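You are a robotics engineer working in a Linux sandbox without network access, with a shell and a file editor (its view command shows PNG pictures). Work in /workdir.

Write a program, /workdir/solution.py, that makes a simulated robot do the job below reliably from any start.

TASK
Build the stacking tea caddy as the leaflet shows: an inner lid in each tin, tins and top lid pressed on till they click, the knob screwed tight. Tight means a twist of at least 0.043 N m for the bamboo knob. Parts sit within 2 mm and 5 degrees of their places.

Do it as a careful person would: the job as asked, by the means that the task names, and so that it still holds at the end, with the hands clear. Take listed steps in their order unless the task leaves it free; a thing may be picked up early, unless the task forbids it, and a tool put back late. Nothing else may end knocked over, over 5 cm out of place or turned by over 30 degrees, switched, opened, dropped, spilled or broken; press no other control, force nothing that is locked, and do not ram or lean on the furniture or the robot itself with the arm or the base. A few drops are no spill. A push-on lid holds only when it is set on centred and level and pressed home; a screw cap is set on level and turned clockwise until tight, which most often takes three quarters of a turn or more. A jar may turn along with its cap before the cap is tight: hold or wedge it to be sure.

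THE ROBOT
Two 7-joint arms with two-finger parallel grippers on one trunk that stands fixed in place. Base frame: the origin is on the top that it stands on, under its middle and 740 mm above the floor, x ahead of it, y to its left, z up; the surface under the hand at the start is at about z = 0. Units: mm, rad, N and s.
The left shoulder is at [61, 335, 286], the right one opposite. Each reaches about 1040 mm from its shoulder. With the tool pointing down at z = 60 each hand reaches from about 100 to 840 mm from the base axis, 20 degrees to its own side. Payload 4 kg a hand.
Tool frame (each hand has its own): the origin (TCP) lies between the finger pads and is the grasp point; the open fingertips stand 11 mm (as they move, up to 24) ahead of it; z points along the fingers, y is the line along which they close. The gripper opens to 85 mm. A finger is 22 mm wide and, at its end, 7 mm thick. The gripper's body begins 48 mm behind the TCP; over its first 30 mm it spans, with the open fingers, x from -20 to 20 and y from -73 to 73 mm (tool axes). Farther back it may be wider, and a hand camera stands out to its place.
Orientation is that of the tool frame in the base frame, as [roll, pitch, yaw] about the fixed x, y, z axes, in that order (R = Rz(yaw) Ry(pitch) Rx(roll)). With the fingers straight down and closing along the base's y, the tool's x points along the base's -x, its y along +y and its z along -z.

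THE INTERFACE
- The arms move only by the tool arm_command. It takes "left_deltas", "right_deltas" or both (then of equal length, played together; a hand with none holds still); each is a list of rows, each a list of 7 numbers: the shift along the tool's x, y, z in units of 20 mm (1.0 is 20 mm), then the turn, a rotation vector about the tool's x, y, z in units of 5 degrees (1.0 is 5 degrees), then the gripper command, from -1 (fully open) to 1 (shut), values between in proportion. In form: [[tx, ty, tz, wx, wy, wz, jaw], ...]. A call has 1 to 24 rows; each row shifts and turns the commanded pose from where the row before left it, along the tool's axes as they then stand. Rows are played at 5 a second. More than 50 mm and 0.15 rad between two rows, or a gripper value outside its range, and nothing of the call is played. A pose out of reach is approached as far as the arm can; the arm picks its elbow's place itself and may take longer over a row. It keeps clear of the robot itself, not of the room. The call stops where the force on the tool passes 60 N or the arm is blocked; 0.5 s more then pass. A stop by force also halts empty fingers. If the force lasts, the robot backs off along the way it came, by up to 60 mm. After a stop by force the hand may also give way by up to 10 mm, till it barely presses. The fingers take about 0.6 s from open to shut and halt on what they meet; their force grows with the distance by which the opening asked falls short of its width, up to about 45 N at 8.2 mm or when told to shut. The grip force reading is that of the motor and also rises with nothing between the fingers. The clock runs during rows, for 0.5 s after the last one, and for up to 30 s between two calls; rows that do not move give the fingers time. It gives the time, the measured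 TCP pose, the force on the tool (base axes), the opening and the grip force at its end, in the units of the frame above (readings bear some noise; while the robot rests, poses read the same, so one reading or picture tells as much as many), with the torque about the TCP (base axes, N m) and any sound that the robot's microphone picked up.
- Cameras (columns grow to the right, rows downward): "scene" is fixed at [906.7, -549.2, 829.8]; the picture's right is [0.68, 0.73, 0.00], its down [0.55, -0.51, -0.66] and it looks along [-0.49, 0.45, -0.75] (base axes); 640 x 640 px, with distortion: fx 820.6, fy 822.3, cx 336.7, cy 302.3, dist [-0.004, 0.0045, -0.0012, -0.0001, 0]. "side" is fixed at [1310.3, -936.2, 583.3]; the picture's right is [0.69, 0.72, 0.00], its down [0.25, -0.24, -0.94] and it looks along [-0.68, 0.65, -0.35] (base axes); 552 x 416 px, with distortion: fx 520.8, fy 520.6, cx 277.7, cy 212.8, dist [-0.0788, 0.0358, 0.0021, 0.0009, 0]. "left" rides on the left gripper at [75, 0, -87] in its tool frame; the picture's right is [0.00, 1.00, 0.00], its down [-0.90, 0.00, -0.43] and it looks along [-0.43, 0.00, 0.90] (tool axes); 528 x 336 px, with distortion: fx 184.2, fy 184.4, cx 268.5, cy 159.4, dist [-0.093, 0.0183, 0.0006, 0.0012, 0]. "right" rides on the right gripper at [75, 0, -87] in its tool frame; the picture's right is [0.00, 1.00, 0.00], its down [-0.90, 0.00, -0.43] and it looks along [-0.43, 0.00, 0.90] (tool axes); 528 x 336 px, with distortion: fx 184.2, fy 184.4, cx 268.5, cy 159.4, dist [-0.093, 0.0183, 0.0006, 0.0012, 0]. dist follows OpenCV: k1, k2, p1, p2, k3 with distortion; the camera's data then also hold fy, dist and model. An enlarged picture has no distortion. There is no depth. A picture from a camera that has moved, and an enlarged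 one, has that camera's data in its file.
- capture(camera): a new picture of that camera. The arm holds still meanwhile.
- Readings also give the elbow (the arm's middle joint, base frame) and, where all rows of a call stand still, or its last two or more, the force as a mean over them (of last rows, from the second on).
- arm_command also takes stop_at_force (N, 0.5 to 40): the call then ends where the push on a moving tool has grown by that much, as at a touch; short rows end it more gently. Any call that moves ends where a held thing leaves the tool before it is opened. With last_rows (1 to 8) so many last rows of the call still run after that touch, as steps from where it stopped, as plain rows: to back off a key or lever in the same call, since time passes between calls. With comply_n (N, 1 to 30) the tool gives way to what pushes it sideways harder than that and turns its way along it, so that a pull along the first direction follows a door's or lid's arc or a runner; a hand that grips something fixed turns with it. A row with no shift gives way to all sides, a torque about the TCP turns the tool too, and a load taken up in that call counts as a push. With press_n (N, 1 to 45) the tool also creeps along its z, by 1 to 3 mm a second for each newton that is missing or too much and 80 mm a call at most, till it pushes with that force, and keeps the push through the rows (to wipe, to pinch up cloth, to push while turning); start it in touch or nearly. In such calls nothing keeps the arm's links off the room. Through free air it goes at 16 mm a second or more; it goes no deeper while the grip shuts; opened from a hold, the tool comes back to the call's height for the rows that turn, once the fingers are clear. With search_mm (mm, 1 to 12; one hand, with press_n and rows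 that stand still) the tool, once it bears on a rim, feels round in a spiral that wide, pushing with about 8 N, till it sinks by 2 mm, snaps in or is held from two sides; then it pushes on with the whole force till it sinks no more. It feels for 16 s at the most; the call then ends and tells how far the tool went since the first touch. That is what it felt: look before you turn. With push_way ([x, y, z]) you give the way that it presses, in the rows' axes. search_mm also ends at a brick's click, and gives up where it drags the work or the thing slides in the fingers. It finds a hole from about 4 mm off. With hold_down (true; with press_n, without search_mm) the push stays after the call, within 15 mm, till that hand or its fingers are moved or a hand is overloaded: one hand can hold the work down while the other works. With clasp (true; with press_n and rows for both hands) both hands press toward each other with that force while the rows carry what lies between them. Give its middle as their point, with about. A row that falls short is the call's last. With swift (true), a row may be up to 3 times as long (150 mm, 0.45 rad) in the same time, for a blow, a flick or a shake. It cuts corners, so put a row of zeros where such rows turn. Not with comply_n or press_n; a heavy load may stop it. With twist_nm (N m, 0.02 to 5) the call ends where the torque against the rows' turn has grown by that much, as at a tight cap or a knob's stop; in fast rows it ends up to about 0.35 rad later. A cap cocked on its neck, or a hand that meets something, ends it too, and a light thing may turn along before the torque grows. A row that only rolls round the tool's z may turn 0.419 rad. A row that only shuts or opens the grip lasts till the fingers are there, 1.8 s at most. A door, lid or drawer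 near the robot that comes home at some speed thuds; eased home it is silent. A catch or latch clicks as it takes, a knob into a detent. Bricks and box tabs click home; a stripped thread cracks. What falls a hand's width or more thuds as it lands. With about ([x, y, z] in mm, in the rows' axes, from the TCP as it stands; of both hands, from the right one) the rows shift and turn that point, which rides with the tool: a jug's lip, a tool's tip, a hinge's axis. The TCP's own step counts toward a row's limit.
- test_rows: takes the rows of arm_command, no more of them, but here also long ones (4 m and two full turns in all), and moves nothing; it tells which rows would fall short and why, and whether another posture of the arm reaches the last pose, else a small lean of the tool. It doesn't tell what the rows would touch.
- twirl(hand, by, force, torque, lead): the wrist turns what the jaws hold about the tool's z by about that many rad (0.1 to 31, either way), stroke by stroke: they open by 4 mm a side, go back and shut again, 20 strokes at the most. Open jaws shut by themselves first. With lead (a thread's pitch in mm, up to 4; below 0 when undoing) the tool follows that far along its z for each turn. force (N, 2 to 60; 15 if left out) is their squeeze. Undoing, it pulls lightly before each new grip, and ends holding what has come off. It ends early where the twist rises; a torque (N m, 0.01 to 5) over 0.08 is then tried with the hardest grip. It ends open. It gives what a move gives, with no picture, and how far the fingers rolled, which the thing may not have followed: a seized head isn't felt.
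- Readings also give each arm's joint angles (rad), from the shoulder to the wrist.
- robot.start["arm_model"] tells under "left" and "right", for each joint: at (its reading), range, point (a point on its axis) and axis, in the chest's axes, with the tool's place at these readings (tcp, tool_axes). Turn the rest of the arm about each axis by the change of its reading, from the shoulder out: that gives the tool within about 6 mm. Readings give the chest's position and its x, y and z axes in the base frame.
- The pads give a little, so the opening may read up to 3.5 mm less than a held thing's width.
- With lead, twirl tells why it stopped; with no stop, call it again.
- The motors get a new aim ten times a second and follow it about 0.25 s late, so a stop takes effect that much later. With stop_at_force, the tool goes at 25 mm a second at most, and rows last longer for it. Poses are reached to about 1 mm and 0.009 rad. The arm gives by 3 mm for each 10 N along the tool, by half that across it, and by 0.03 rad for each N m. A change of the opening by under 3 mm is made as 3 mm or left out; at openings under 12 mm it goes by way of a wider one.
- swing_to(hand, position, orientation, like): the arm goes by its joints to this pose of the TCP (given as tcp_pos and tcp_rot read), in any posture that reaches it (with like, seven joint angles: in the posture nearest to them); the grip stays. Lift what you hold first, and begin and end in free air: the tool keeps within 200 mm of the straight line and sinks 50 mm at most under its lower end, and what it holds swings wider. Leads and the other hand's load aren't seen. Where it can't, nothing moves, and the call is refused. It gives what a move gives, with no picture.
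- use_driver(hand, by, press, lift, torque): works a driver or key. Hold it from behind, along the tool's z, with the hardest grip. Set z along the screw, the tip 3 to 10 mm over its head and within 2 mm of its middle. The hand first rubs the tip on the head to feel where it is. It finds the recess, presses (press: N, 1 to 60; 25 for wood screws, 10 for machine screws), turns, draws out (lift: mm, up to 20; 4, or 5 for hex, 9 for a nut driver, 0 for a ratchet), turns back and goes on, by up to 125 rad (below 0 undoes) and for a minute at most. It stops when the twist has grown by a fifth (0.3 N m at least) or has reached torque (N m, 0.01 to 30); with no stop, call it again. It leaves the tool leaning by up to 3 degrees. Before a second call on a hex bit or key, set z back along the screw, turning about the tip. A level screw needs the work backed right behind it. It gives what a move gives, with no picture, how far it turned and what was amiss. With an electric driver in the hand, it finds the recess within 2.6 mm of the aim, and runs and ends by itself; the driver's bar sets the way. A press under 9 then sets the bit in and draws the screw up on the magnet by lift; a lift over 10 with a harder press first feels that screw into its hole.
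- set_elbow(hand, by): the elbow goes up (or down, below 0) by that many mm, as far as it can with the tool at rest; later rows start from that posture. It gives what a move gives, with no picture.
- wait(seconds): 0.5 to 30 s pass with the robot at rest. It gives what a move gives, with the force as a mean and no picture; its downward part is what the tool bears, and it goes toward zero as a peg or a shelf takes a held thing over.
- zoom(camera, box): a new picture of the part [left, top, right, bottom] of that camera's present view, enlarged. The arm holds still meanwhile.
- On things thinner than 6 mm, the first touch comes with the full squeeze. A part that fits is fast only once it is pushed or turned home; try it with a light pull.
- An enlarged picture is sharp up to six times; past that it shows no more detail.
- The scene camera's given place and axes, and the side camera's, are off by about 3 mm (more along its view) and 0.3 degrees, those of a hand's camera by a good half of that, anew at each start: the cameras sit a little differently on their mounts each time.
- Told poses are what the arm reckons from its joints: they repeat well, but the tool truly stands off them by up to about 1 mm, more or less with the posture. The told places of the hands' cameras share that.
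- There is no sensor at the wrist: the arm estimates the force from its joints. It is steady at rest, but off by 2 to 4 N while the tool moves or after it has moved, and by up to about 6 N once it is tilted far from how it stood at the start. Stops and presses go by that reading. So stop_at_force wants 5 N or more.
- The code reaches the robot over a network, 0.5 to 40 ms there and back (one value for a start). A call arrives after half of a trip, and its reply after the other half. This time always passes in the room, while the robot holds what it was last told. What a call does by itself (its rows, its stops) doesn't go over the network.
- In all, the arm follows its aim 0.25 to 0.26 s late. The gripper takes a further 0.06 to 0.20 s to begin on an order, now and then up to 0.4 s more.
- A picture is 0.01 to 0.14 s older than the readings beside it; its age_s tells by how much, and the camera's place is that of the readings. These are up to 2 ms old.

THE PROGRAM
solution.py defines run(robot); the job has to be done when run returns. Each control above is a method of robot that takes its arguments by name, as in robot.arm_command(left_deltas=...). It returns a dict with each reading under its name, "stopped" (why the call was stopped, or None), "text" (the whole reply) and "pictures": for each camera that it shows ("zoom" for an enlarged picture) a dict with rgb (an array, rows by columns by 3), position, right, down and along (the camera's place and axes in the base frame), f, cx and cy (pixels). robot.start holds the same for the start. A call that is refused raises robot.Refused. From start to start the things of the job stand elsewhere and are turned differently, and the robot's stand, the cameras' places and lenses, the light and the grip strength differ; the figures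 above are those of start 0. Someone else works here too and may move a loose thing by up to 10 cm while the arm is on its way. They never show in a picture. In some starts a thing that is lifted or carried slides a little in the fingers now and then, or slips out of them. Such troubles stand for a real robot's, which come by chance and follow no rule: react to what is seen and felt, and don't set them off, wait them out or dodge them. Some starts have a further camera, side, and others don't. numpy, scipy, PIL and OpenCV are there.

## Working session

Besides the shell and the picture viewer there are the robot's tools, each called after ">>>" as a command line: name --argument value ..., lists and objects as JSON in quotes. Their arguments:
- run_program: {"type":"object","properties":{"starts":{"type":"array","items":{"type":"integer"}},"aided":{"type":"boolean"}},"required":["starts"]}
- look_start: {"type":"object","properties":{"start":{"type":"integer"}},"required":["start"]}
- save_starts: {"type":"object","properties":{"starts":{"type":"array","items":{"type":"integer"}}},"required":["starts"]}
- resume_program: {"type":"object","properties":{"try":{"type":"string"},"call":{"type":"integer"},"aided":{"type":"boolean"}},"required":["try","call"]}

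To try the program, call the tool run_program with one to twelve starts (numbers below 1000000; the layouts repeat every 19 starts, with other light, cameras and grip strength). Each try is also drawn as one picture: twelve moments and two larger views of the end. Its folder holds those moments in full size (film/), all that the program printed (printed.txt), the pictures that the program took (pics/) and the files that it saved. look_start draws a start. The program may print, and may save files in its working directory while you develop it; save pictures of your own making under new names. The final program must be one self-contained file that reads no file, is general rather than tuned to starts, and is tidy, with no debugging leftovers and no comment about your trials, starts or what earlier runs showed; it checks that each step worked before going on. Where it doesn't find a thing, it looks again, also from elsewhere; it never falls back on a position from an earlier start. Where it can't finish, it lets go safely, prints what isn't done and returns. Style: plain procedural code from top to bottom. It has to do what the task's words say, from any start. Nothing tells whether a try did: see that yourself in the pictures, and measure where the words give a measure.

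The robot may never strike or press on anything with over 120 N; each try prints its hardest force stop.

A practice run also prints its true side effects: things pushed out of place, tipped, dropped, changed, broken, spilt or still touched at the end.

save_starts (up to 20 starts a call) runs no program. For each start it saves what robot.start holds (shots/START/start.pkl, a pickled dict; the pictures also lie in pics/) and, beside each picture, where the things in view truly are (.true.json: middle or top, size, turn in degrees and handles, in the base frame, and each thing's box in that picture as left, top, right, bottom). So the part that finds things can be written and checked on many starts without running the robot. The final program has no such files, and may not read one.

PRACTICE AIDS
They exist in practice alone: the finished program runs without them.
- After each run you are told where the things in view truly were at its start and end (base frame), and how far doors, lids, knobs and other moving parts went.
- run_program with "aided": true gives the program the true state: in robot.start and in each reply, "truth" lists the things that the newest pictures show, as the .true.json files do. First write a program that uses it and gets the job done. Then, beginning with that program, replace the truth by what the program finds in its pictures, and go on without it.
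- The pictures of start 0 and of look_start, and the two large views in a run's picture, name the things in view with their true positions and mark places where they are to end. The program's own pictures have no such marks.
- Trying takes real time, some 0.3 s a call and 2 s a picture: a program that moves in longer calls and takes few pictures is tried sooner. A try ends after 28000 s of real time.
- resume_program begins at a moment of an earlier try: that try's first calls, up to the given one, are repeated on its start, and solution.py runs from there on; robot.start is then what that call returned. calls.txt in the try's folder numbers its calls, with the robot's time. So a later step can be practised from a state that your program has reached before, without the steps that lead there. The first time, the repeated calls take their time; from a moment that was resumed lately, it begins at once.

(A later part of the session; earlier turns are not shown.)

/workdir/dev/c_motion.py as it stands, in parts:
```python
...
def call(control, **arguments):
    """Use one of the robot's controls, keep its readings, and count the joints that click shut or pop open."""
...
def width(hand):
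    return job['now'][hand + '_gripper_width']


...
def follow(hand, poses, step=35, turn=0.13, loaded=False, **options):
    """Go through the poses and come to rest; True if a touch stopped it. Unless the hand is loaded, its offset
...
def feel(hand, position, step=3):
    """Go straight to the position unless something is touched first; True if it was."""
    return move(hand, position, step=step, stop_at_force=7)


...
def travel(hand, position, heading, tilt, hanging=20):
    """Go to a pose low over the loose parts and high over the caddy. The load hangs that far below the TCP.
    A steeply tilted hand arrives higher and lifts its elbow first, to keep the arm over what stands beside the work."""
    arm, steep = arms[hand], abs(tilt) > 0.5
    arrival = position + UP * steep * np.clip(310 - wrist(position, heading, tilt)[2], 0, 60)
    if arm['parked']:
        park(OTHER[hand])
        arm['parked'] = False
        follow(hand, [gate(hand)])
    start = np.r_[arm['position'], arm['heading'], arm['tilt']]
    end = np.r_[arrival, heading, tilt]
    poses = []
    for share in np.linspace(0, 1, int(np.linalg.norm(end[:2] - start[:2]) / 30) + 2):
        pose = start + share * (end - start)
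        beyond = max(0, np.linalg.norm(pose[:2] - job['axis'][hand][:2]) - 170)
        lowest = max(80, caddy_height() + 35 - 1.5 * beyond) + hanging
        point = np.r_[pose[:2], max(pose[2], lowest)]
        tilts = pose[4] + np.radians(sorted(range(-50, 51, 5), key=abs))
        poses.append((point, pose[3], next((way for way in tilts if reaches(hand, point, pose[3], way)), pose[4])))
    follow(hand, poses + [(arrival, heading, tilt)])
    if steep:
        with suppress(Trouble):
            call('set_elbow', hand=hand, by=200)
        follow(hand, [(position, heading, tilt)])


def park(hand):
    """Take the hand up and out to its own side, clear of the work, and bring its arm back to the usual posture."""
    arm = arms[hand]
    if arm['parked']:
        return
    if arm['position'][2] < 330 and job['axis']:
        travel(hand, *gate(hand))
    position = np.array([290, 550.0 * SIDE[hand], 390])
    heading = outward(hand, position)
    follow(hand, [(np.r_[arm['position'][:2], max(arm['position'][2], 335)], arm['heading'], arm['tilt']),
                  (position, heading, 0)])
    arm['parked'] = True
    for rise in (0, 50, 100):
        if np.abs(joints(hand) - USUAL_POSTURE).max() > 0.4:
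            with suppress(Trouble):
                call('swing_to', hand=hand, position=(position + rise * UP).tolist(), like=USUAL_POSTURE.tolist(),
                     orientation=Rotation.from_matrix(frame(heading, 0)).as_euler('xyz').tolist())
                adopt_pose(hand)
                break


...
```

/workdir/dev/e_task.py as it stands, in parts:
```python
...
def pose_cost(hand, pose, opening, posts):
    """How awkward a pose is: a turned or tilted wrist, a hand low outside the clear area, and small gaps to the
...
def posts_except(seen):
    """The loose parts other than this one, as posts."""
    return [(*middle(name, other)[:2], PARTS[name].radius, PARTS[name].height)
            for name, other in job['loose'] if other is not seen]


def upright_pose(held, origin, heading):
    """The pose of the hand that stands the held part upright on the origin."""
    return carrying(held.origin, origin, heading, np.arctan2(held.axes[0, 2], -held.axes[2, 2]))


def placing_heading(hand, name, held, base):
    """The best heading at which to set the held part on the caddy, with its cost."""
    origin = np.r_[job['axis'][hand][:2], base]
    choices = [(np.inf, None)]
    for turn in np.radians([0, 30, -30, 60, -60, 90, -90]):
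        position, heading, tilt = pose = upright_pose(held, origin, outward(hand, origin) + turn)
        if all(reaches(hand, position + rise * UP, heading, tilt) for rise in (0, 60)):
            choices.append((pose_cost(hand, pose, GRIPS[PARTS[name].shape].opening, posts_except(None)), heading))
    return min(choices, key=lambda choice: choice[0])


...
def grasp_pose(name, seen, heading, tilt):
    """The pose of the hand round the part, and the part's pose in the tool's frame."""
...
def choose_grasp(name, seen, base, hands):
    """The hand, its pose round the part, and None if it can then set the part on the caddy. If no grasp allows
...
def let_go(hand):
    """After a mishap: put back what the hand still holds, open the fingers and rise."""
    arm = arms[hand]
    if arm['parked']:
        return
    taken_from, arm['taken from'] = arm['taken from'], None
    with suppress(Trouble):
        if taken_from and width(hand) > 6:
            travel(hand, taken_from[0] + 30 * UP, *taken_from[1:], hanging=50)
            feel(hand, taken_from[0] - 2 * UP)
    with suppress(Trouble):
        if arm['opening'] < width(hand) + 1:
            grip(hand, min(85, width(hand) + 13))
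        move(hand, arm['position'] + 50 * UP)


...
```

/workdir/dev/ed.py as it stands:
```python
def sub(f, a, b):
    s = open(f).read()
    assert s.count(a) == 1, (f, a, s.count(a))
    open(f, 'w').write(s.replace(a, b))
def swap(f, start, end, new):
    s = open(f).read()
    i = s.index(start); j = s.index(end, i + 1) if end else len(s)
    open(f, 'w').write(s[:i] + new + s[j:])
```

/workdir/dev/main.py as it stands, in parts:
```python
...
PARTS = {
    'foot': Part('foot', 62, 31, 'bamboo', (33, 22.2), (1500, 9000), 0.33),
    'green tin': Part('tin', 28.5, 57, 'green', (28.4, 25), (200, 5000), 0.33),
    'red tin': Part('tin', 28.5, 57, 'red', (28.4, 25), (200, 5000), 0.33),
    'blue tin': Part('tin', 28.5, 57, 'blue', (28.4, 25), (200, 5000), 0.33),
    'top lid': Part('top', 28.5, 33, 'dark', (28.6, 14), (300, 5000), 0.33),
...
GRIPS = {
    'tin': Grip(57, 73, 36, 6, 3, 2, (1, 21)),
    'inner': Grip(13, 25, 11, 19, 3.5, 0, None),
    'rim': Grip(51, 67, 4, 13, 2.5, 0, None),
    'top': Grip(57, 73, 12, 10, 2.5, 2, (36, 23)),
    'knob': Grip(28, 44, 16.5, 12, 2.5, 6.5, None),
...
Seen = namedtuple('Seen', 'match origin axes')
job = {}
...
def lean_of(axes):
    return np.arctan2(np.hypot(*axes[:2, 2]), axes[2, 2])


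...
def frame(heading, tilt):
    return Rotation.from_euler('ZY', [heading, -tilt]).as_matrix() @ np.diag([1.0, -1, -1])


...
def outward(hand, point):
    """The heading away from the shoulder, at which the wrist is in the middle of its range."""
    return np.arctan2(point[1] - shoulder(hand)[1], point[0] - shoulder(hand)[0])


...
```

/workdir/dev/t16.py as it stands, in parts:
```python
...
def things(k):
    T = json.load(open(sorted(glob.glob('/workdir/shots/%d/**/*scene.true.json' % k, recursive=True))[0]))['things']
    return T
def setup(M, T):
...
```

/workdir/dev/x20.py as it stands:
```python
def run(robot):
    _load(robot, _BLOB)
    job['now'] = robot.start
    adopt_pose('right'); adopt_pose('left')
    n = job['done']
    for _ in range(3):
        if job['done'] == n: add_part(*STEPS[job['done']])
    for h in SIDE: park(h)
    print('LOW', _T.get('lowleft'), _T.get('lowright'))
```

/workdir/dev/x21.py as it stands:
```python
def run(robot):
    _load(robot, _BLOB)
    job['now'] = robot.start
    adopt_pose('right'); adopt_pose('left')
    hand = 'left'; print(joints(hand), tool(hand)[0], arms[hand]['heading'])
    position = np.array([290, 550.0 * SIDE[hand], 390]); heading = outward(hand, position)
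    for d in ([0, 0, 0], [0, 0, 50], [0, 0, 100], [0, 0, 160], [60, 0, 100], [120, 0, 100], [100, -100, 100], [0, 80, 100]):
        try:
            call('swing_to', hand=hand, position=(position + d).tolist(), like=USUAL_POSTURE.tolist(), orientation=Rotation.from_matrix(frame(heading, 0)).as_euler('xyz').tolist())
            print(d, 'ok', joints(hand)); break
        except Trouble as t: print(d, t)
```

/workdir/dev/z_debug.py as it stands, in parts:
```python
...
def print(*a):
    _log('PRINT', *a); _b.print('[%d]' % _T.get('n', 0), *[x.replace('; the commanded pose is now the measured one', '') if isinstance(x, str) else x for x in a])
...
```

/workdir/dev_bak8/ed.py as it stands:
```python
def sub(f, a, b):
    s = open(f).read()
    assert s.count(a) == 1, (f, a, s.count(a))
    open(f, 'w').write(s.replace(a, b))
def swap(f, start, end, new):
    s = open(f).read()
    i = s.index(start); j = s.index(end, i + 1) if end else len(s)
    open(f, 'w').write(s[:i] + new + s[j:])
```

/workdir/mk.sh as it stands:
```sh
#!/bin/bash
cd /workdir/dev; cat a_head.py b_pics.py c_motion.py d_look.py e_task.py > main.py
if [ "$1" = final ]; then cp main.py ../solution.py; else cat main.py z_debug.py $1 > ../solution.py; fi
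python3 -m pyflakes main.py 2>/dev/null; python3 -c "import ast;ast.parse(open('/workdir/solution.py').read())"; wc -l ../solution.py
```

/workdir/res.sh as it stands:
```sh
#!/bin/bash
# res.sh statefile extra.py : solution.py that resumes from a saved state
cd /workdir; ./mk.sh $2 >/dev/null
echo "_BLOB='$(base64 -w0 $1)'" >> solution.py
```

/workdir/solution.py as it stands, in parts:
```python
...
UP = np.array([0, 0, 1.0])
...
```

```bash
cd /workdir; cat runs/083_start4004/log.txt; sed -n 215,262p runs/083_start4004/calls.txt | cut -c1-220; ./res.sh runs/083_start4004/state_245_knob189.bin x21.py; tail -c 200 solution.py | head -c 100
```

```text
[221 364]   see knob m 0.44 [592.2   5.2  14. ] tilt 90.0 
[221 364] GRASP knob left [586.2  -1.6  28.2] turn -99 tilt -25 
[227 383]   elbow left ([330.1, 501.9, 559.0], [-0.536, 0.878, -1.326, 2.251, 0.298, -0.188, 0.735]) -> [221.0, 295.1, 673.1] [0.246, 0.403, -0.079, 2.274, 1.283, -0.908, -0.478]
[229 384]   held knob m 0.66 moved [-1.6  0.   0. ] pitch 0.8 w 26.9 
[233 389]   feel True [-0.6 -0.4  6. ] F [ 1.4 -0.4 -2.4]
[234 390] PRINT heard: thud
[234 390]   !! heard: thud
[237 396]   stack left knob m 0.15 [419.3 -49.9   0. ] tilt 6.9  J [ 0.8  2.7 -1.4]
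[239 398]   stack left knob m 0.18 [416.1 -55.2  -5.8] tilt 2.7  J [ 1.6  2.2 -1.7]
[241 402]   stack left knob m 0.14 [414.  -49.4  -4.4] tilt 5.0  J [ 1.3  2.4 -1.6]
[243 404]   stack left top lid m 0.59 [418.4 -49.1  -0.7] tilt 0.3  J [ 1.4  2.3 -1.6]
[245 410]   swing left [0.571, 0.414, 1.932, 1.609, 2.752, -1.682, -2.56]
[245 410]   swing left [0.571, 0.414, 1.932, 1.609, 2.752, -1.682, -2.56]
[245 410]   swing left [0.571, 0.414, 1.932, 1.609, 2.752, -1.682, -2.56]
[246 410] capture scene
[247 410]   see knob m 0.45 [226.9  92.7  14. ] tilt 90.0 
[250 418]   stack left top lid m 0.59 [418.2 -49.4  -0.7] tilt 0.2  J [ 1.6  2.2 -1.7]
[252 423]   see knob m 0.33 [233.7 102.5  14. ] tilt 90.0 
[252 423] GRASP knob left [238.1 110.2  28.2] turn -69 tilt 24 
[256 436]   !! left hand out of reach, approached as far as the arm can: row 22 (row 22: joint 6, 7 at its end (1 is at the shoulder); short by 5.0 mm and 0.052 rad)
[257 436]   !! left hand out of reach, approached as far as the arm can: row 1 (row 1: joint 6, 7 at its end (1 is at the shoulder); short by 9.0 mm and 0.122 rad)
[257 436] PRINT knob: a pose was out of reach
[258 437]   !! left hand out of reach, approached as far as the arm can: row 1 (row 1: joint 6, 7 at its end (1 is at the shoulder); short by 22.0 mm and 0.0 rad)
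[260 439] PRINT heard: thud
[260 439]   !! heard: thud
[261 440]   !! left hand out of reach, approached as far as the arm can: row 1 (row 1: joint 6, 7 at its end (1 is at the shoulder); short by 22.0 mm and 0.0 rad)
[261 440] PRINT heard: thud
[261 440]   !! heard: thud
[262 442] PRINT heard: thud
[262 442]   !! heard: thud
[264 443]   stack left knob m 0.15 [421.  -47.4  -2.1] tilt 7.4  J [ 1.2  2.5 -1.5]
[266 446]   stack left knob m 0.17 [416.1 -54.8  -5.8] tilt 4.6  J [ 1.5  2.2 -1.7]
[268 449]   stack left knob m 0.13 [412.1 -52.9  -2. ] tilt 7.4  J [ 1.3  2.4 -1.6]
[270 451]   stack left top lid m 0.58 [418.3 -49.4  -0.5] tilt 0.2  J [ 1.4  2.3 -1.6]
[272 458]   swing left [0.578, 0.415, 1.936, 1.611, 2.754, -1.676, -2.56]
[272 458]   swing left [0.578, 0.415, 1.936, 1.611, 2.754, -1.676, -2.56]
[274 473] capture scene
[275 473] capture side
[277 476] capture left
[280 483] capture right
[281 483]   see knob m 0.08 [1038.8  213.7   12.5] tilt 0.0 
[282 488]   swing right [-1.178, 0.023, -0.422, 1.571, 0.012, 1.548, -0.01]
[285 493] capture left
[288 499] capture right
[291 506] capture left
[294 514] capture right
[294 514] PRINT knob: the knob is nowhere to be seen
[298 521]   stack right knob m 0.13 [414.7 -44.7  -3.1] tilt 6.1  J [-1.   0.5  1.3]
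[300 524]   stack right knob m 0.14 [418.9 -50.   -0.6] tilt 6.2  J [-1.1  0.6  1.4]
[302 527]   stack right knob m 0.19 [423.3 -47.8   7.1] tilt 5.3  J [-0.8  0.4  1.3]
[304 529]   stack right top lid m 0.58 [417.7 -50.5  -0.7] tilt 0.1  J [-1.   0.5  1.3]
[306 535] PRINT LOW [406.8, 161.9, 455.0, 223] [318.9, -386.9, 613.0, 296]
215 355.1 s arm_command
216 356.4 s arm_command
217 357.9 s arm_command
218 359.1 s arm_command
219 359.1 s zoom
220 363.7 s arm_command
221 363.7 s zoom
222 368.3 s arm_command
223 370.6 s arm_command
224 371.7 s arm_command
225 377.0 s arm_command
226 378.4 s arm_command
227 382.7 s set_elbow
228 383.8 s arm_command
229 383.8 s zoom
230 385.1 s arm_command
231 386.1 s arm_command
232 387.3 s arm_command
233 389.2 s arm_command
234 390.1 s arm_command
235 394.6 s arm_command
236 395.7 s arm_command
237 395.7 s zoom
238 398.1 s arm_command
239 398.1 s zoom
240 401.5 s arm_command
241 401.5 s zoom
242 403.9 s arm_command
243 403.9 s zoom
244 406.1 s arm_command
245 410.2 s arm_command
246 410.2 s capture
247 411.2 s zoom
248 416.0 s arm_command
249 418.1 s arm_command
250 418.1 s zoom
251 423.3 s arm_command
252 423.3 s zoom
253 426.8 s arm_command
254 429.1 s arm_command
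255 430.7 s arm_command
256 435.7 s arm_command
257 436.4 s arm_command
258 437.1 s arm_command
259 437.8 s arm_command
260 438.9 s arm_command
261 439.6 s arm_command
262 442.1 s arm_command
YlSo+9a9P8zm/eFm5Z+eSe8bNE7BPp3Jca770pEftNecNO+UyiVKx03lOovfbs9LXRGUmMDlf+l5eIXzk9mmKq2Py/+1WojHf0lv
```

>>> resume_program --try "runs/083_start4004" --call 245

```text
start 4004: the program ran to its end; ended at 429 s after 3 calls; force stops 0; side effects: none; picture: runs/085_start4004/film.png
truly, at the start (base frame, mm): inner lid middle [258.0, -115.0, 8.0], turned -28.0 degrees; inner lid middle [101.0, -95.0, 8.0], turned -61.0 degrees; inner lid middle [561.0, -160.0, 8.0], turned 36.0 degrees; green stacking tin middle [455.0, -173.0, 29.0], turned -73.0 degrees; red stacking tin middle [377.0, 117.0, 29.0], turned 158.0 degrees; blue stacking tin middle [240.0, 6.0, 29.0], turned -44.0 degrees; top lid middle [631.0, -53.0, 17.0], turned -8.0 degrees; bamboo knob middle [591.0, 4.0, 14.0], turned 139.0 degrees; bamboo caddy foot middle [420.0, -50.0, 19.0], turned 0.0 degrees; leaflet middle [697.0, 235.0, 20.0], turned 11.0 degrees
truly, at the end (base frame, mm): green stacking tin middle [419.0, -51.0, 51.0], turned -87.0 degrees; red stacking tin middle [419.0, -51.0, 99.0], turned 141.0 degrees; blue stacking tin middle [419.0, -51.0, 147.0], turned -68.0 degrees; top lid middle [419.0, -51.0, 183.0], turned -21.0 degrees; bamboo knob middle [352.0, 171.0, 13.0], turned 156.0 degrees
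[245] [ 0.6  0.4  1.9  1.6  2.7 -1.7 -2.5] [288.5 550.  391. ] 0.7609856293621353
[245] [0, 0, 0] swing_to was refused: it found no way there; nothing moved
[245] [0, 0, 50] swing_to was refused: it found no way there; nothing moved
[246] [0, 0, 100] ok [-0.6  0.   0.2  1.2 -0.   1.9  0. ]
```

```bash
cd /workdir; grep -H "GRASP knob" runs/0[4-9]*/log.txt | grep -E "REST|tilt -?[1-9]" | cut -c1-170 | tail -50; cat dev/t16.py dev/t17.py
```

```text
runs/042_start14/log.txt:[228 338] GRASP knob left [586.2  -0.4  27.8] turn -99 tilt -15
runs/053_start1002/log.txt:[251 396] GRASP knob left [587.9  -2.3  27.8] turn -99 tilt -15
runs/059_start16/log.txt:[204 498] GRASP knob right [710.4 -61.9  24.9] turn -15 tilt 55 REST [200. -60.  32.] turn 0 tilt -30
runs/060_start16/log.txt:[193 422] GRASP knob right [711.8 -54.3  23.1] turn -61 tilt 62 REST [600.  20.  32.] turn -80 tilt -42
runs/061_start16/log.txt:[204 445] GRASP knob left [710.1 -55.1  23.1] turn 0 tilt 62 REST [250.  60.  32.] turn 0 tilt -42
runs/061_start16/log.txt:[214 466] GRASP knob left [237.4  75.5  26. ] turn 1 tilt 0 REST [250.  60.  32.] turn 0 tilt -42
runs/061_start16/log.txt:[223 485] GRASP knob left [247.   74.   27.5] turn -3 tilt 10 
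runs/064_start2017/log.txt:[216 353] GRASP knob right [747.  -94.7  28.3] turn 0 tilt 10 
runs/064_start2023/log.txt:[239 399] GRASP knob left [739.6  28.6  28.3] turn 0 tilt 10 
runs/076_start2028/log.txt:[623 1118] GRASP knob right [585.3  -0.7  28. ] turn 17 tilt 17 
runs/076_start2032/log.txt:[222 381] GRASP knob left [721.9  38.6  28.3] turn 0 tilt 10 
runs/078_start3024/log.txt:[279 494] GRASP knob right [747.4 -95.7  28.3] turn 0 tilt 10 
runs/078_start3030/log.txt:[225 380] GRASP knob left [741.7  27.9  28.3] turn 0 tilt 10 
runs/078_start3035/log.txt:[220 359] GRASP knob left [587.   -1.2  28. ] turn 81 tilt 17 
runs/078_start3035/log.txt:[259 434] GRASP knob right [587.3  -0.3  28. ] turn 17 tilt 17 
runs/079_start4004/log.txt:[222 365] GRASP knob left [586.7  -0.8  28. ] turn 81 tilt 17 
runs/079_start4004/log.txt:[261 441] GRASP knob right [586.2  -0.1  28. ] turn 17 tilt 17 
runs/079_start4008/log.txt:[229 381] GRASP knob left [722.3  38.3  28.3] turn -0 tilt 10 
runs/083_start4004/log.txt:[221 364] GRASP knob left [586.2  -1.6  28.2] turn -99 tilt -25 
runs/083_start4004/log.txt:[252 423] GRASP knob left [238.1 110.2  28.2] turn -69 tilt 24 
import sys, glob, json, time; sys.path.insert(0, '/workdir/dev')
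import main as m, main_old as o, numpy as np
from scipy.spatial.transform import Rotation
def things(k):
    T = json.load(open(sorted(glob.glob('/workdir/shots/%d/**/*scene.true.json' % k, recursive=True))[0]))['things']
    return T
def setup(M, T):
    M.job.update(loose=[], axis={}, done=1); M.job['failed grasps'] = []
    for h in M.SIDE: M.arms[h] = dict(parked=False)
    for t in T:
        n = 'foot' if 'foot' in t['name'] else 'knob' if 'knob' in t['name'] else t['name'].replace('stacking ', '')
        if n == 'leaflet': leaf = t; continue
        M.job['loose'].append((n, M.Seen(1, np.array(t['centre']) * [1, 1, 0], np.eye(3))))
    M.job['spread'] = np.array([s.origin for _, s in M.job['loose']] + [[100, -100, 0], [100, 100, 0]])
    f = M.known('foot')[0]; M.forget(f); M.job['axis'] = {h: f.origin for h in M.SIDE}
    return leaf
def leaf_gap(leaf, pose, opening):
    P = pose[0] + np.vstack(m.hand_points(opening)) @ m.frame(*pose[1:]).T
    q = (P - leaf['centre']) @ Rotation.from_euler('z', leaf['yaw'], degrees=True).as_matrix()
    z = P[:, 2]
    return np.max([abs(q[:, 0]) - 210, (-96 + 0.5 * z - q[:, 1]) * 0.89, q[:, 1] - 96, z - 265], 0).min() if leaf['centre'][2] > 100 else 999
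if __name__ == '__main__':
  for k in range(19):
    T = things(k); R = []
    for M in (o, m):
        leaf = setup(M, T); r = []
        for name, base in M.STEPS[1:]:
            if not M.known(name): M.job['done'] += 1; continue
            s = M.known(name)[0]; M.forget(s)
            h, p, _ = M.choose_grasp(name, s, base, M.SIDE)
            r.append('%s:%s%d/%d g%d' % (name[0], h[0], np.degrees(p[1] - M.outward(h, s.origin)).round(), np.degrees(p[2]).round(), leaf_gap(leaf, p, 73))); M.job['done'] += 1
        R.append(r)
    print(k, [(a, b) for a, b in zip(*R) if a != b], 'mingap', min(int(b.split(' g')[1]) for b in R[1]))
import sys; sys.path.insert(0, '/workdir/dev')
from t16 import *
rng = np.random.default_rng(1)
res = {'main': [], 'main_old': []}
for it in range(int(sys.argv[1])):
    k = rng.integers(19); T = things(k)
    name, base, lean, done = [('red tin', 70, 90, 3), ('inner lid', 121, 180, 4), ('top lid', 166, 158, 7), ('blue tin', 118, 0, 5), ('inner lid', 169, 0, 6), ('blue tin', 118, 180, 5), ('blue tin', 118, 90, 5)][it % 7]
    leaf = setup(m, T)
    if leaf['centre'][2] < 100: continue
    Rz = Rotation.from_euler('z', leaf['yaw'], degrees=True).as_matrix()
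    c = np.array(leaf['centre']) * [1, 1, 0] + Rz @ [rng.uniform(-200, 200), -96 - rng.uniform(30, 110), 0]
    axes = Rotation.from_euler('ZY', [rng.uniform(0, 360), lean], degrees=True).as_matrix()
    part = m.PARTS[name]
    origin = np.r_[c[:2] - axes[:2, 2] * part.height / 2, m.resting_height(part.shape, axes) if lean else 0]
    out = []
    for M in (o, m):
        setup(M, T)
        for n, _ in M.STEPS[1:done + 1]:
            if M.known(n): M.forget(M.known(n)[0])
        M.job['done'] = done
        if min(np.hypot(*(c[:2] - p[:2])) - p[2] for p in M.obstacles('left', None)) < 32: break
        try:
            h, p, r = M.choose_grasp(name, M.Seen(1, origin, axes), base, M.SIDE)
            g = min(leaf_gap(leaf, p, 73), leaf_gap(leaf, r, 73) if r else 999)
            out.append('%s %d/%d g%d' % (h[0], np.degrees(p[1] - M.outward(h, c)).round(), np.degrees(p[2]).round(), g))
        except M.Trouble: g = np.nan; out.append('NONE')
        res[M.__name__].append(g)
    if len(out) == 2 and not (min(res['main'][-1], res['main_old'][-1]) > 5 and 'NONE' not in out): print(k, name, lean, c.round()[:2], out)
for k, v in res.items(): v = np.array(v); print(k, len(v), 'hit', (v < 0).sum(), 'deep', (v < -15).sum(), 'none', np.isnan(v).sum())
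```

```bash
cd /workdir/dev; cp -r ../dev ../dev_bak9 2>/dev/null; python3 - <<'E'
from ed import *
sub('e_task.py', """            choices.append((pose_cost(hand, pose, GRIPS[PARTS[name].shape].opening, posts_except(None)), heading))
""", """            cost = pose_cost(hand, pose, GRIPS[PARTS[name].shape].opening, posts_except(None))
            choices.append((cost + 200 * max(0, abs(tilt) - 0.7), heading))
""")
sub('e_task.py', '''"""The best heading at which to set the held part on the caddy, with its cost."""''', '''"""The best heading at which to set the held part on the caddy, with its cost. A steep hand aims poorly."""''')
E
cd ..; ./mk.sh; cat > dev/t18.py <<'E'
import sys; sys.path.insert(0, '/workdir/dev')
from t16 import *
rng = np.random.default_rng(1)
def show(M, name, s, base):
    try: h, p, r = M.choose_grasp(name, s, base, M.SIDE)
    except M.Trouble: return 'NONE'
    held = M.grasp_pose(name, s, *p[1:])[1]
    t = np.degrees(M.upright_pose(held, np.zeros(3), 0)[2])
    return '%s %4d/%3d ' % (h[0], np.degrees(p[1] - M.outward(h, s.origin)).round(), np.degrees(p[2]).round()) + ('rest %s %d/%d lean %d' % (r[0][:2], np.degrees(r[1] - M.outward(h, r[0])).round(), np.degrees(r[2]).round(), np.degrees(M.lean_of(M.frame(0, r[2]) @ held.axes))) if r else 'direct %d' % t)
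T = things(14); print([t for t in T if 'knob' in t['name']])
for yaw in [44, 49, 54] + list(range(0, 360, 30)):
    out = []
    for M in (o, m):
        setup(M, T); M.job['loose'] = []; M.job['done'] = 8
        axes = Rotation.from_euler('ZY', [yaw, 90], degrees=True).as_matrix()
        s = M.Seen(1, np.r_[np.array([591, 4]) - axes[:2, 2] * 12.5, 14], axes)
        out.append(show(M, 'knob', s, 189))
    print(yaw, out)
E
python3 dev/t18.py
```

```text
1362 ../solution.py
[{'name': 'bamboo knob', 'centre': [591.0, 4.0, 14.0], 'size': [28.0, 28.0, 25.0], 'yaw': 139.0, 'tilt': 90, 'foot_top_z': [-4.0, 32.0], 'box': [333, 377, 352, 396]}]
44 ['l   77/-25 direct 64', 'l -103/ 24 rest [250.   0.] 0/-42 lean 23']
49 ['l   82/-25 direct 64', 'l  -98/ 24 rest [250.   0.] 0/-42 lean 24']
54 ['l   87/-25 direct 64', 'l  -93/ 24 rest [250.   0.] 0/-42 lean 23']
0 ['l   32/-15 direct 74', 'r  -33/  0 rest [250.  50.] 40/62 lean 27']
30 ['l   63/-25 direct 65', 'l -117/ 24 rest [250.   0.] 0/-42 lean 23']
60 ['l   93/-25 direct 64', 'l  -87/ 24 rest [250.   0.] 0/-42 lean 23']
90 ['l  -57/ 17 direct -72', 'l  -57/ 24 rest [250.   0.] 0/-42 lean 23']
120 ['l  -28/ 17 direct -72', 'r   89/-25 rest [250.  50.] 40/62 lean 3']
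150 ['l    2/ 24 direct -65', 'l    2/ 45 direct -44']
180 ['l   31/ 17 direct -72', 'l   31/ 17 rest [250.   0.] 0/-42 lean 30']
210 ['r   -2/ 17 direct -72', 'r   -2/ 17 rest [250.   0.] 0/-42 lean 30']
240 ['r   27/ 17 direct -72', 'r   27/ 45 direct -44']
270 ['l  -59/-15 direct 74', 'r   57/ 45 direct -44']
300 ['l  -29/-15 direct 74', 'r  -93/-25 rest [250.  50.] 40/62 lean 2']
330 ['r  -63/-25 direct 64', 'r  -63/-15 rest [250.  50.] 40/62 lean 13']
```

```bash
cd /workdir; grep -H -E "elbow|LOW|GRASP|!!" runs/08[0-2]*/log.txt | cut -c1-260; grep -E "GRASP|!!|PRINT" runs/079_start4005/log.txt | cut -c1-260
```

```text
runs/081_start4005/log.txt:[196 355]   elbow left ([471.0, 380.0, 363.2], [-0.098, 1.4, -1.18, 0.888, 0.206, 1.199, 1.538]) -> [439.8, 269.1, 456.0] [0.175, 1.155, -0.171, 0.911, -0.812, 1.349, 2.009] [-0.6 -0.2 -0.2] []
runs/081_start4005/log.txt:[196 355]   !! left hand out of reach, approached as far as the arm can: row 1
runs/081_start4005/log.txt:[198 356] GRASP inner lid left [602.1 -77.   23.3] turn -76 tilt 55 REST [250.  60.  32.] turn 0 tilt -42
runs/081_start4005/log.txt:[200 361]   elbow left ([440.0, 256.6, 451.0], [0.204, 1.169, -0.162, 0.897, -0.827, 1.337, 2.0]) -> [440.0, 256.6, 451.0] [0.204, 1.169, -0.162, 0.897, -0.827, 1.337, 2.0] [ 0.  -0.1  0. ] []
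runs/081_start4005/log.txt:[200 361]   !! left hand out of reach, approached as far as the arm can: row 1
runs/081_start4005/log.txt:[204 368]   !! heard: thud
runs/081_start4005/log.txt:[204 368]   !! stopped in row 9 (left hand): the held thing left the tool; the commanded pose is now the measured one
runs/081_start4005/log.txt:[225 426]   elbow right ([145.0, 24.9, 495.0], [1.349, 1.051, -0.049, 1.154, 1.086, 1.471, -2.241]) -> [145.0, 24.9, 495.0] [1.349, 1.051, -0.049, 1.154, 1.086, 1.471, -2.241] [-0.1 -0.1  0.3] []
runs/081_start4005/log.txt:[225 426]   !! right hand out of reach, approached as far as the arm can: row 1
runs/081_start4005/log.txt:[227 428] GRASP inner lid right [446.  153.6  21.9] turn -76 tilt 62 REST [ 250. -100.   32.] turn 0 tilt -42
runs/081_start4005/log.txt:[229 432]   elbow right ([156.1, 32.0, 478.0], [1.326, 1.096, -0.035, 1.189, 1.098, 1.41, -2.299]) -> [156.1, 32.0, 478.0] [1.326, 1.096, -0.035, 1.189, 1.098, 1.41, -2.299] [-0.1 -0.1  0.1] []
runs/081_start4005/log.txt:[229 432]   !! right hand out of reach, approached as far as the arm can: row 1
runs/081_start4005/log.txt:[250 482]   elbow right ([249.1, -128.0, 603.1], [0.84, 0.721, -0.375, 2.192, 2.468, 0.995, -2.738]) -> [227.8, -118.1, 608.0] [0.92, 0.702, -0.264, 2.194, 2.492, 0.949, -2.812] [ 0.   0.3 -0.2] []
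runs/081_start4005/log.txt:[250 482]   !! right hand out of reach, approached as far as the arm can: row 1
runs/081_start4005/log.txt:[252 484] GRASP inner lid right [447.1 143.2  21.9] turn -15 tilt 62 REST [ 250. -100.   32.] turn 0 tilt -42
runs/081_start4005/log.txt:[254 489]   elbow right ([291.9, -114.0, 562.9], [0.768, 0.86, -0.445, 2.159, 2.525, 1.107, -2.723]) -> [231.9, -82.0, 579.1] [0.984, 0.801, -0.141, 2.168, 2.585, 0.979, -2.939] [0.  0.2 0.2] []
runs/081_start4005/log.txt:[254 489]   !! right hand out of reach, approached as far as the arm can: row 1
runs/081_start4005/log.txt:[260 504]   elbow right ([388.0, -184.9, 506.1], [0.436, 1.031, -0.78, 1.623, 0.452, 1.496, -0.522]) -> [288.0, -106.2, 559.9] [0.794, 0.864, -0.14, 1.641, 0.08, 1.381, -0.089] [-0.3  0.1  0.3] []
runs/081_start4005/log.txt:[260 504]   !! right hand out of reach, approached as far as the arm can: row 1
runs/081_start4005/log.txt:[266 513] GRASP inner lid right [256.5 -88.8  30. ] turn 0 tilt 0 
runs/081_start4005/log.txt:[283 546] PRINT LOW [471.0, 380.0, 363.2, 195] [157.1, 49.9, 438.0, 232]
runs/082_start4005/log.txt:[196 350]   elbow right ([329.9, -345.1, 607.9], [-0.035, 0.703, -0.34, 2.236, 0.394, -0.66, 0.14]) -> [323.0, -315.2, 613.8] [0.077, 0.679, -0.185, 2.239, 0.49, -0.702, -0.005]
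runs/082_start4005/log.txt:[198 352] GRASP inner lid right [590.6 -93.   23.3] turn 15 tilt 55 REST [ 250. -100.   32.] turn 0 tilt -42
runs/082_start4005/log.txt:[200 356]   elbow right ([328.6, -308.0, 608.0], [0.103, 0.7, -0.164, 2.206, 0.478, -0.698, -0.016]) -> [329.0, -308.0, 608.8] [0.103, 0.698, -0.166, 2.206, 0.48, -0.696, -0.016]
runs/082_start4005/log.txt:[206 372]   elbow right ([408.0, -201.1, 484.0], [0.375, 1.093, -0.916, 1.623, 0.534, 1.543, -0.62]) -> [297.1, -115.0, 559.0] [0.754, 0.869, -0.204, 1.639, 0.113, 1.382, -0.129]
runs/082_start4005/log.txt:[212 382] GRASP inner lid right [257.1 -91.5  30. ] turn 0 tilt 0 
runs/082_start4005/log.txt:[229 414] PRINT LOW [215.1, 283.0, 674.1, 188] [408.0, -201.1, 484.0, 205]
[40 90] GRASP green tin right [ 532.2 -218.5   42. ] turn 0 tilt 0 
[64 121]   !! heard: snap
[71 131] GRASP inner lid right [253.6 -48.   30. ] turn 0 tilt 0 
[87 156] GRASP red tin right [ 388.5 -191.    42. ] turn 0 tilt 0 
[112 193]   !! heard: snap
[119 202] GRASP inner lid right [345.7 -34.   30. ] turn 0 tilt 0 
[141 245] GRASP blue tin left [ 167.1 -165.9   42. ] turn 0 tilt 0 
[165 282]   !! heard: snap
[172 291] GRASP inner lid left [604.  -90.1  30. ] turn 0 tilt 0 
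[176 300] PRINT heard: thud
[176 300]   !! heard: thud
[176 300]   !! stopped in row 8 (left hand): the held thing left the tool; the commanded pose is now the measured one
[176 300] PRINT inner lid: stopped in row 8 (left hand): the held thing left the tool; the commanded pose is now the measured one
[196 352] GRASP inner lid left [602.  -77.3  23.3] turn -76 tilt 55 REST [250.  60.  32.] turn 0 tilt -42
[197 357]   !! stopped in row 12 (left hand): the arm was blocked (upper arm on something outside); the commanded pose is now the measured one
[197 357] PRINT inner lid: stopped in row 12 (left hand): the arm was blocked (upper arm on something outside); the commanded pose is now the measured one
[216 409] GRASP inner lid left [593.4 -77.5  23.3] turn -30 tilt 55 REST [250.  60.  32.] turn 0 tilt -42
[220 419] PRINT heard: thud
[220 419]   !! heard: thud
[220 419]   !! stopped in row 9 (left hand): the held thing left the tool; the commanded pose is now the measured one
[220 419] PRINT inner lid: stopped in row 9 (left hand): the held thing left the tool; the commanded pose is now the measured one
[240 471] GRASP inner lid left [ 417.1 -130.4   30. ] turn -60 tilt 0 
[256 500] GRASP top lid left [416.   66.6  22. ] turn 15 tilt 0 
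[279 537]   !! heard: snap
[291 559] GRASP knob right [ 661.6 -220.1   28.5] turn 0 tilt 0 
[589 1042] PRINT The caddy is built.
[591 1048] PRINT strokes 65 1 11 10 -2 15 21 20 16 0 26 odd None None
```

```bash
cd /workdir/dev; python3 - <<'E'
from ed import *
sub('c_motion.py', """    A steeply tilted hand arrives higher and lifts its elbow first, to keep the arm over what stands beside the work.\"\"\"""",
 """    A steep hand arrives higher and lifts a low elbow first, to keep the arm over what stands beside the work.\"\"\"""")
sub('c_motion.py', """    if steep:
        with suppress(Trouble):
            call('set_elbow', hand=hand, by=200)
        follow(hand, [(position, heading, tilt)])
""", """    if steep and job['now'][hand + '_elbow'][2] < 450:
        with suppress(Trouble):
            call('set_elbow', hand=hand, by=200)
    if steep:
        follow(hand, [(position, heading, tilt)])
""")
sub('c_motion.py', "    for rise in (0, 50, 100):\n", "    for rise in (0, 100, 50, 150, 125, 75, 110, 90):\n")
sub('e_task.py', """    with suppress(Trouble):
        if taken_from and width(hand) > 6:
            travel(hand, taken_from[0] + 30 * UP, *taken_from[1:], hanging=50)
            feel(hand, taken_from[0] - 2 * UP)
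""", """    if taken_from and width(hand) > 6:
        with suppress(Trouble):
            travel(hand, taken_from[0] + 30 * UP, *taken_from[1:], hanging=50)
        with suppress(Trouble):
            feel(hand, np.r_[arm['position'][:2], taken_from[0][2] - 2])
""")
E
cd ..; ./mk.sh; sed -i 's/for yaw in \[44, 49, 54\] + list(range(0, 360, 30))/for yaw in [223, 226, 229, 232, 235]/' dev/t18.py; python3 dev/t18.py
./res.sh runs/079_start4004/state_219_knob189.bin x20.py; echo "_SPREAD=[[258,-115,0],[101,-95,0],[561,-160,0],[455,-173,0],[377,117,0],[240,6,0],[631,-53,0],[591,4,0],[100,100,0],[100,-100,0]]" >> solution.py
```

```text
1364 ../solution.py
[{'name': 'bamboo knob', 'centre': [591.0, 4.0, 14.0], 'size': [28.0, 28.0, 25.0], 'yaw': 139.0, 'tilt': 90, 'foot_top_z': [-4.0, 32.0], 'box': [333, 377, 352, 396]}]
223 ['r   11/ 17 direct -72', 'l -107/-15 rest [ 250. -100.] -40/62 lean 13']
226 ['r   14/ 17 direct -72', 'r   14/ 45 direct -45']
229 ['r   17/ 17 direct -72', 'r   17/ 45 direct -44']
232 ['r   19/ 17 direct -72', 'r   19/ 45 direct -44']
235 ['r   22/ 17 direct -72', 'r   22/ 45 direct -44']
```

>>> resume_program --try "runs/079_start4004" --call 219

```text
start 4004: the program ran to its end; ended at 411 s after 26 calls; force stops 0; side effects: none; picture: runs/086_start4004/film.png
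truly, at the start (base frame, mm): inner lid middle [258.0, -115.0, 8.0], turned -28.0 degrees; inner lid middle [101.0, -95.0, 8.0], turned -61.0 degrees; inner lid middle [561.0, -160.0, 8.0], turned 36.0 degrees; green stacking tin middle [455.0, -173.0, 29.0], turned -73.0 degrees; red stacking tin middle [377.0, 117.0, 29.0], turned 158.0 degrees; blue stacking tin middle [240.0, 6.0, 29.0], turned -44.0 degrees; top lid middle [631.0, -53.0, 17.0], turned -8.0 degrees; bamboo knob middle [591.0, 4.0, 14.0], turned 139.0 degrees; bamboo caddy foot middle [420.0, -50.0, 19.0], turned 0.0 degrees; leaflet middle [697.0, 235.0, 20.0], turned 11.0 degrees
truly, at the end (base frame, mm): green stacking tin middle [419.0, -51.0, 51.0], turned -87.0 degrees; red stacking tin middle [419.0, -51.0, 99.0], turned 141.0 degrees; blue stacking tin middle [419.0, -51.0, 147.0], turned -68.0 degrees; top lid middle [419.0, -51.0, 183.0], turned -21.0 degrees; bamboo knob middle [419.0, -51.0, 208.0], turned -153.0 degrees
[245] LOW [227.9, 313.1, 671.1, 220] [407.0, -249.9, 511.0, 230]
```

```bash
cd /workdir; cat runs/086_start4004/log.txt; ./mk.sh
```

```text
[224 371]   stack right top lid m 0.59 [417.3 -50.5  -0.8] tilt 0.3  J [-1.   0.5  1.3]
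[227 377]   see knob m 0.38 [590.2   5.8  14. ] tilt 90.0 
[227 377] GRASP knob right [581.1  -4.6  24.9] turn 17 tilt 55 
[235 394]   held knob m 0.62 moved [-0.1 -0.2  0. ] pitch 0.3 w 27.1 
[239 399]   feel True [ 0.5 -0.3  4.8] F [-1.  -1.1  4.1]
[243 405]   stack right knob m 0.64 [417.7 -50.3   2.7] tilt 0.3  J [-0.6  0.3  1.3]
[245 411] PRINT LOW [227.9, 313.1, 671.1, 220] [407.0, -249.9, 511.0, 230]
1364 ../solution.py
```

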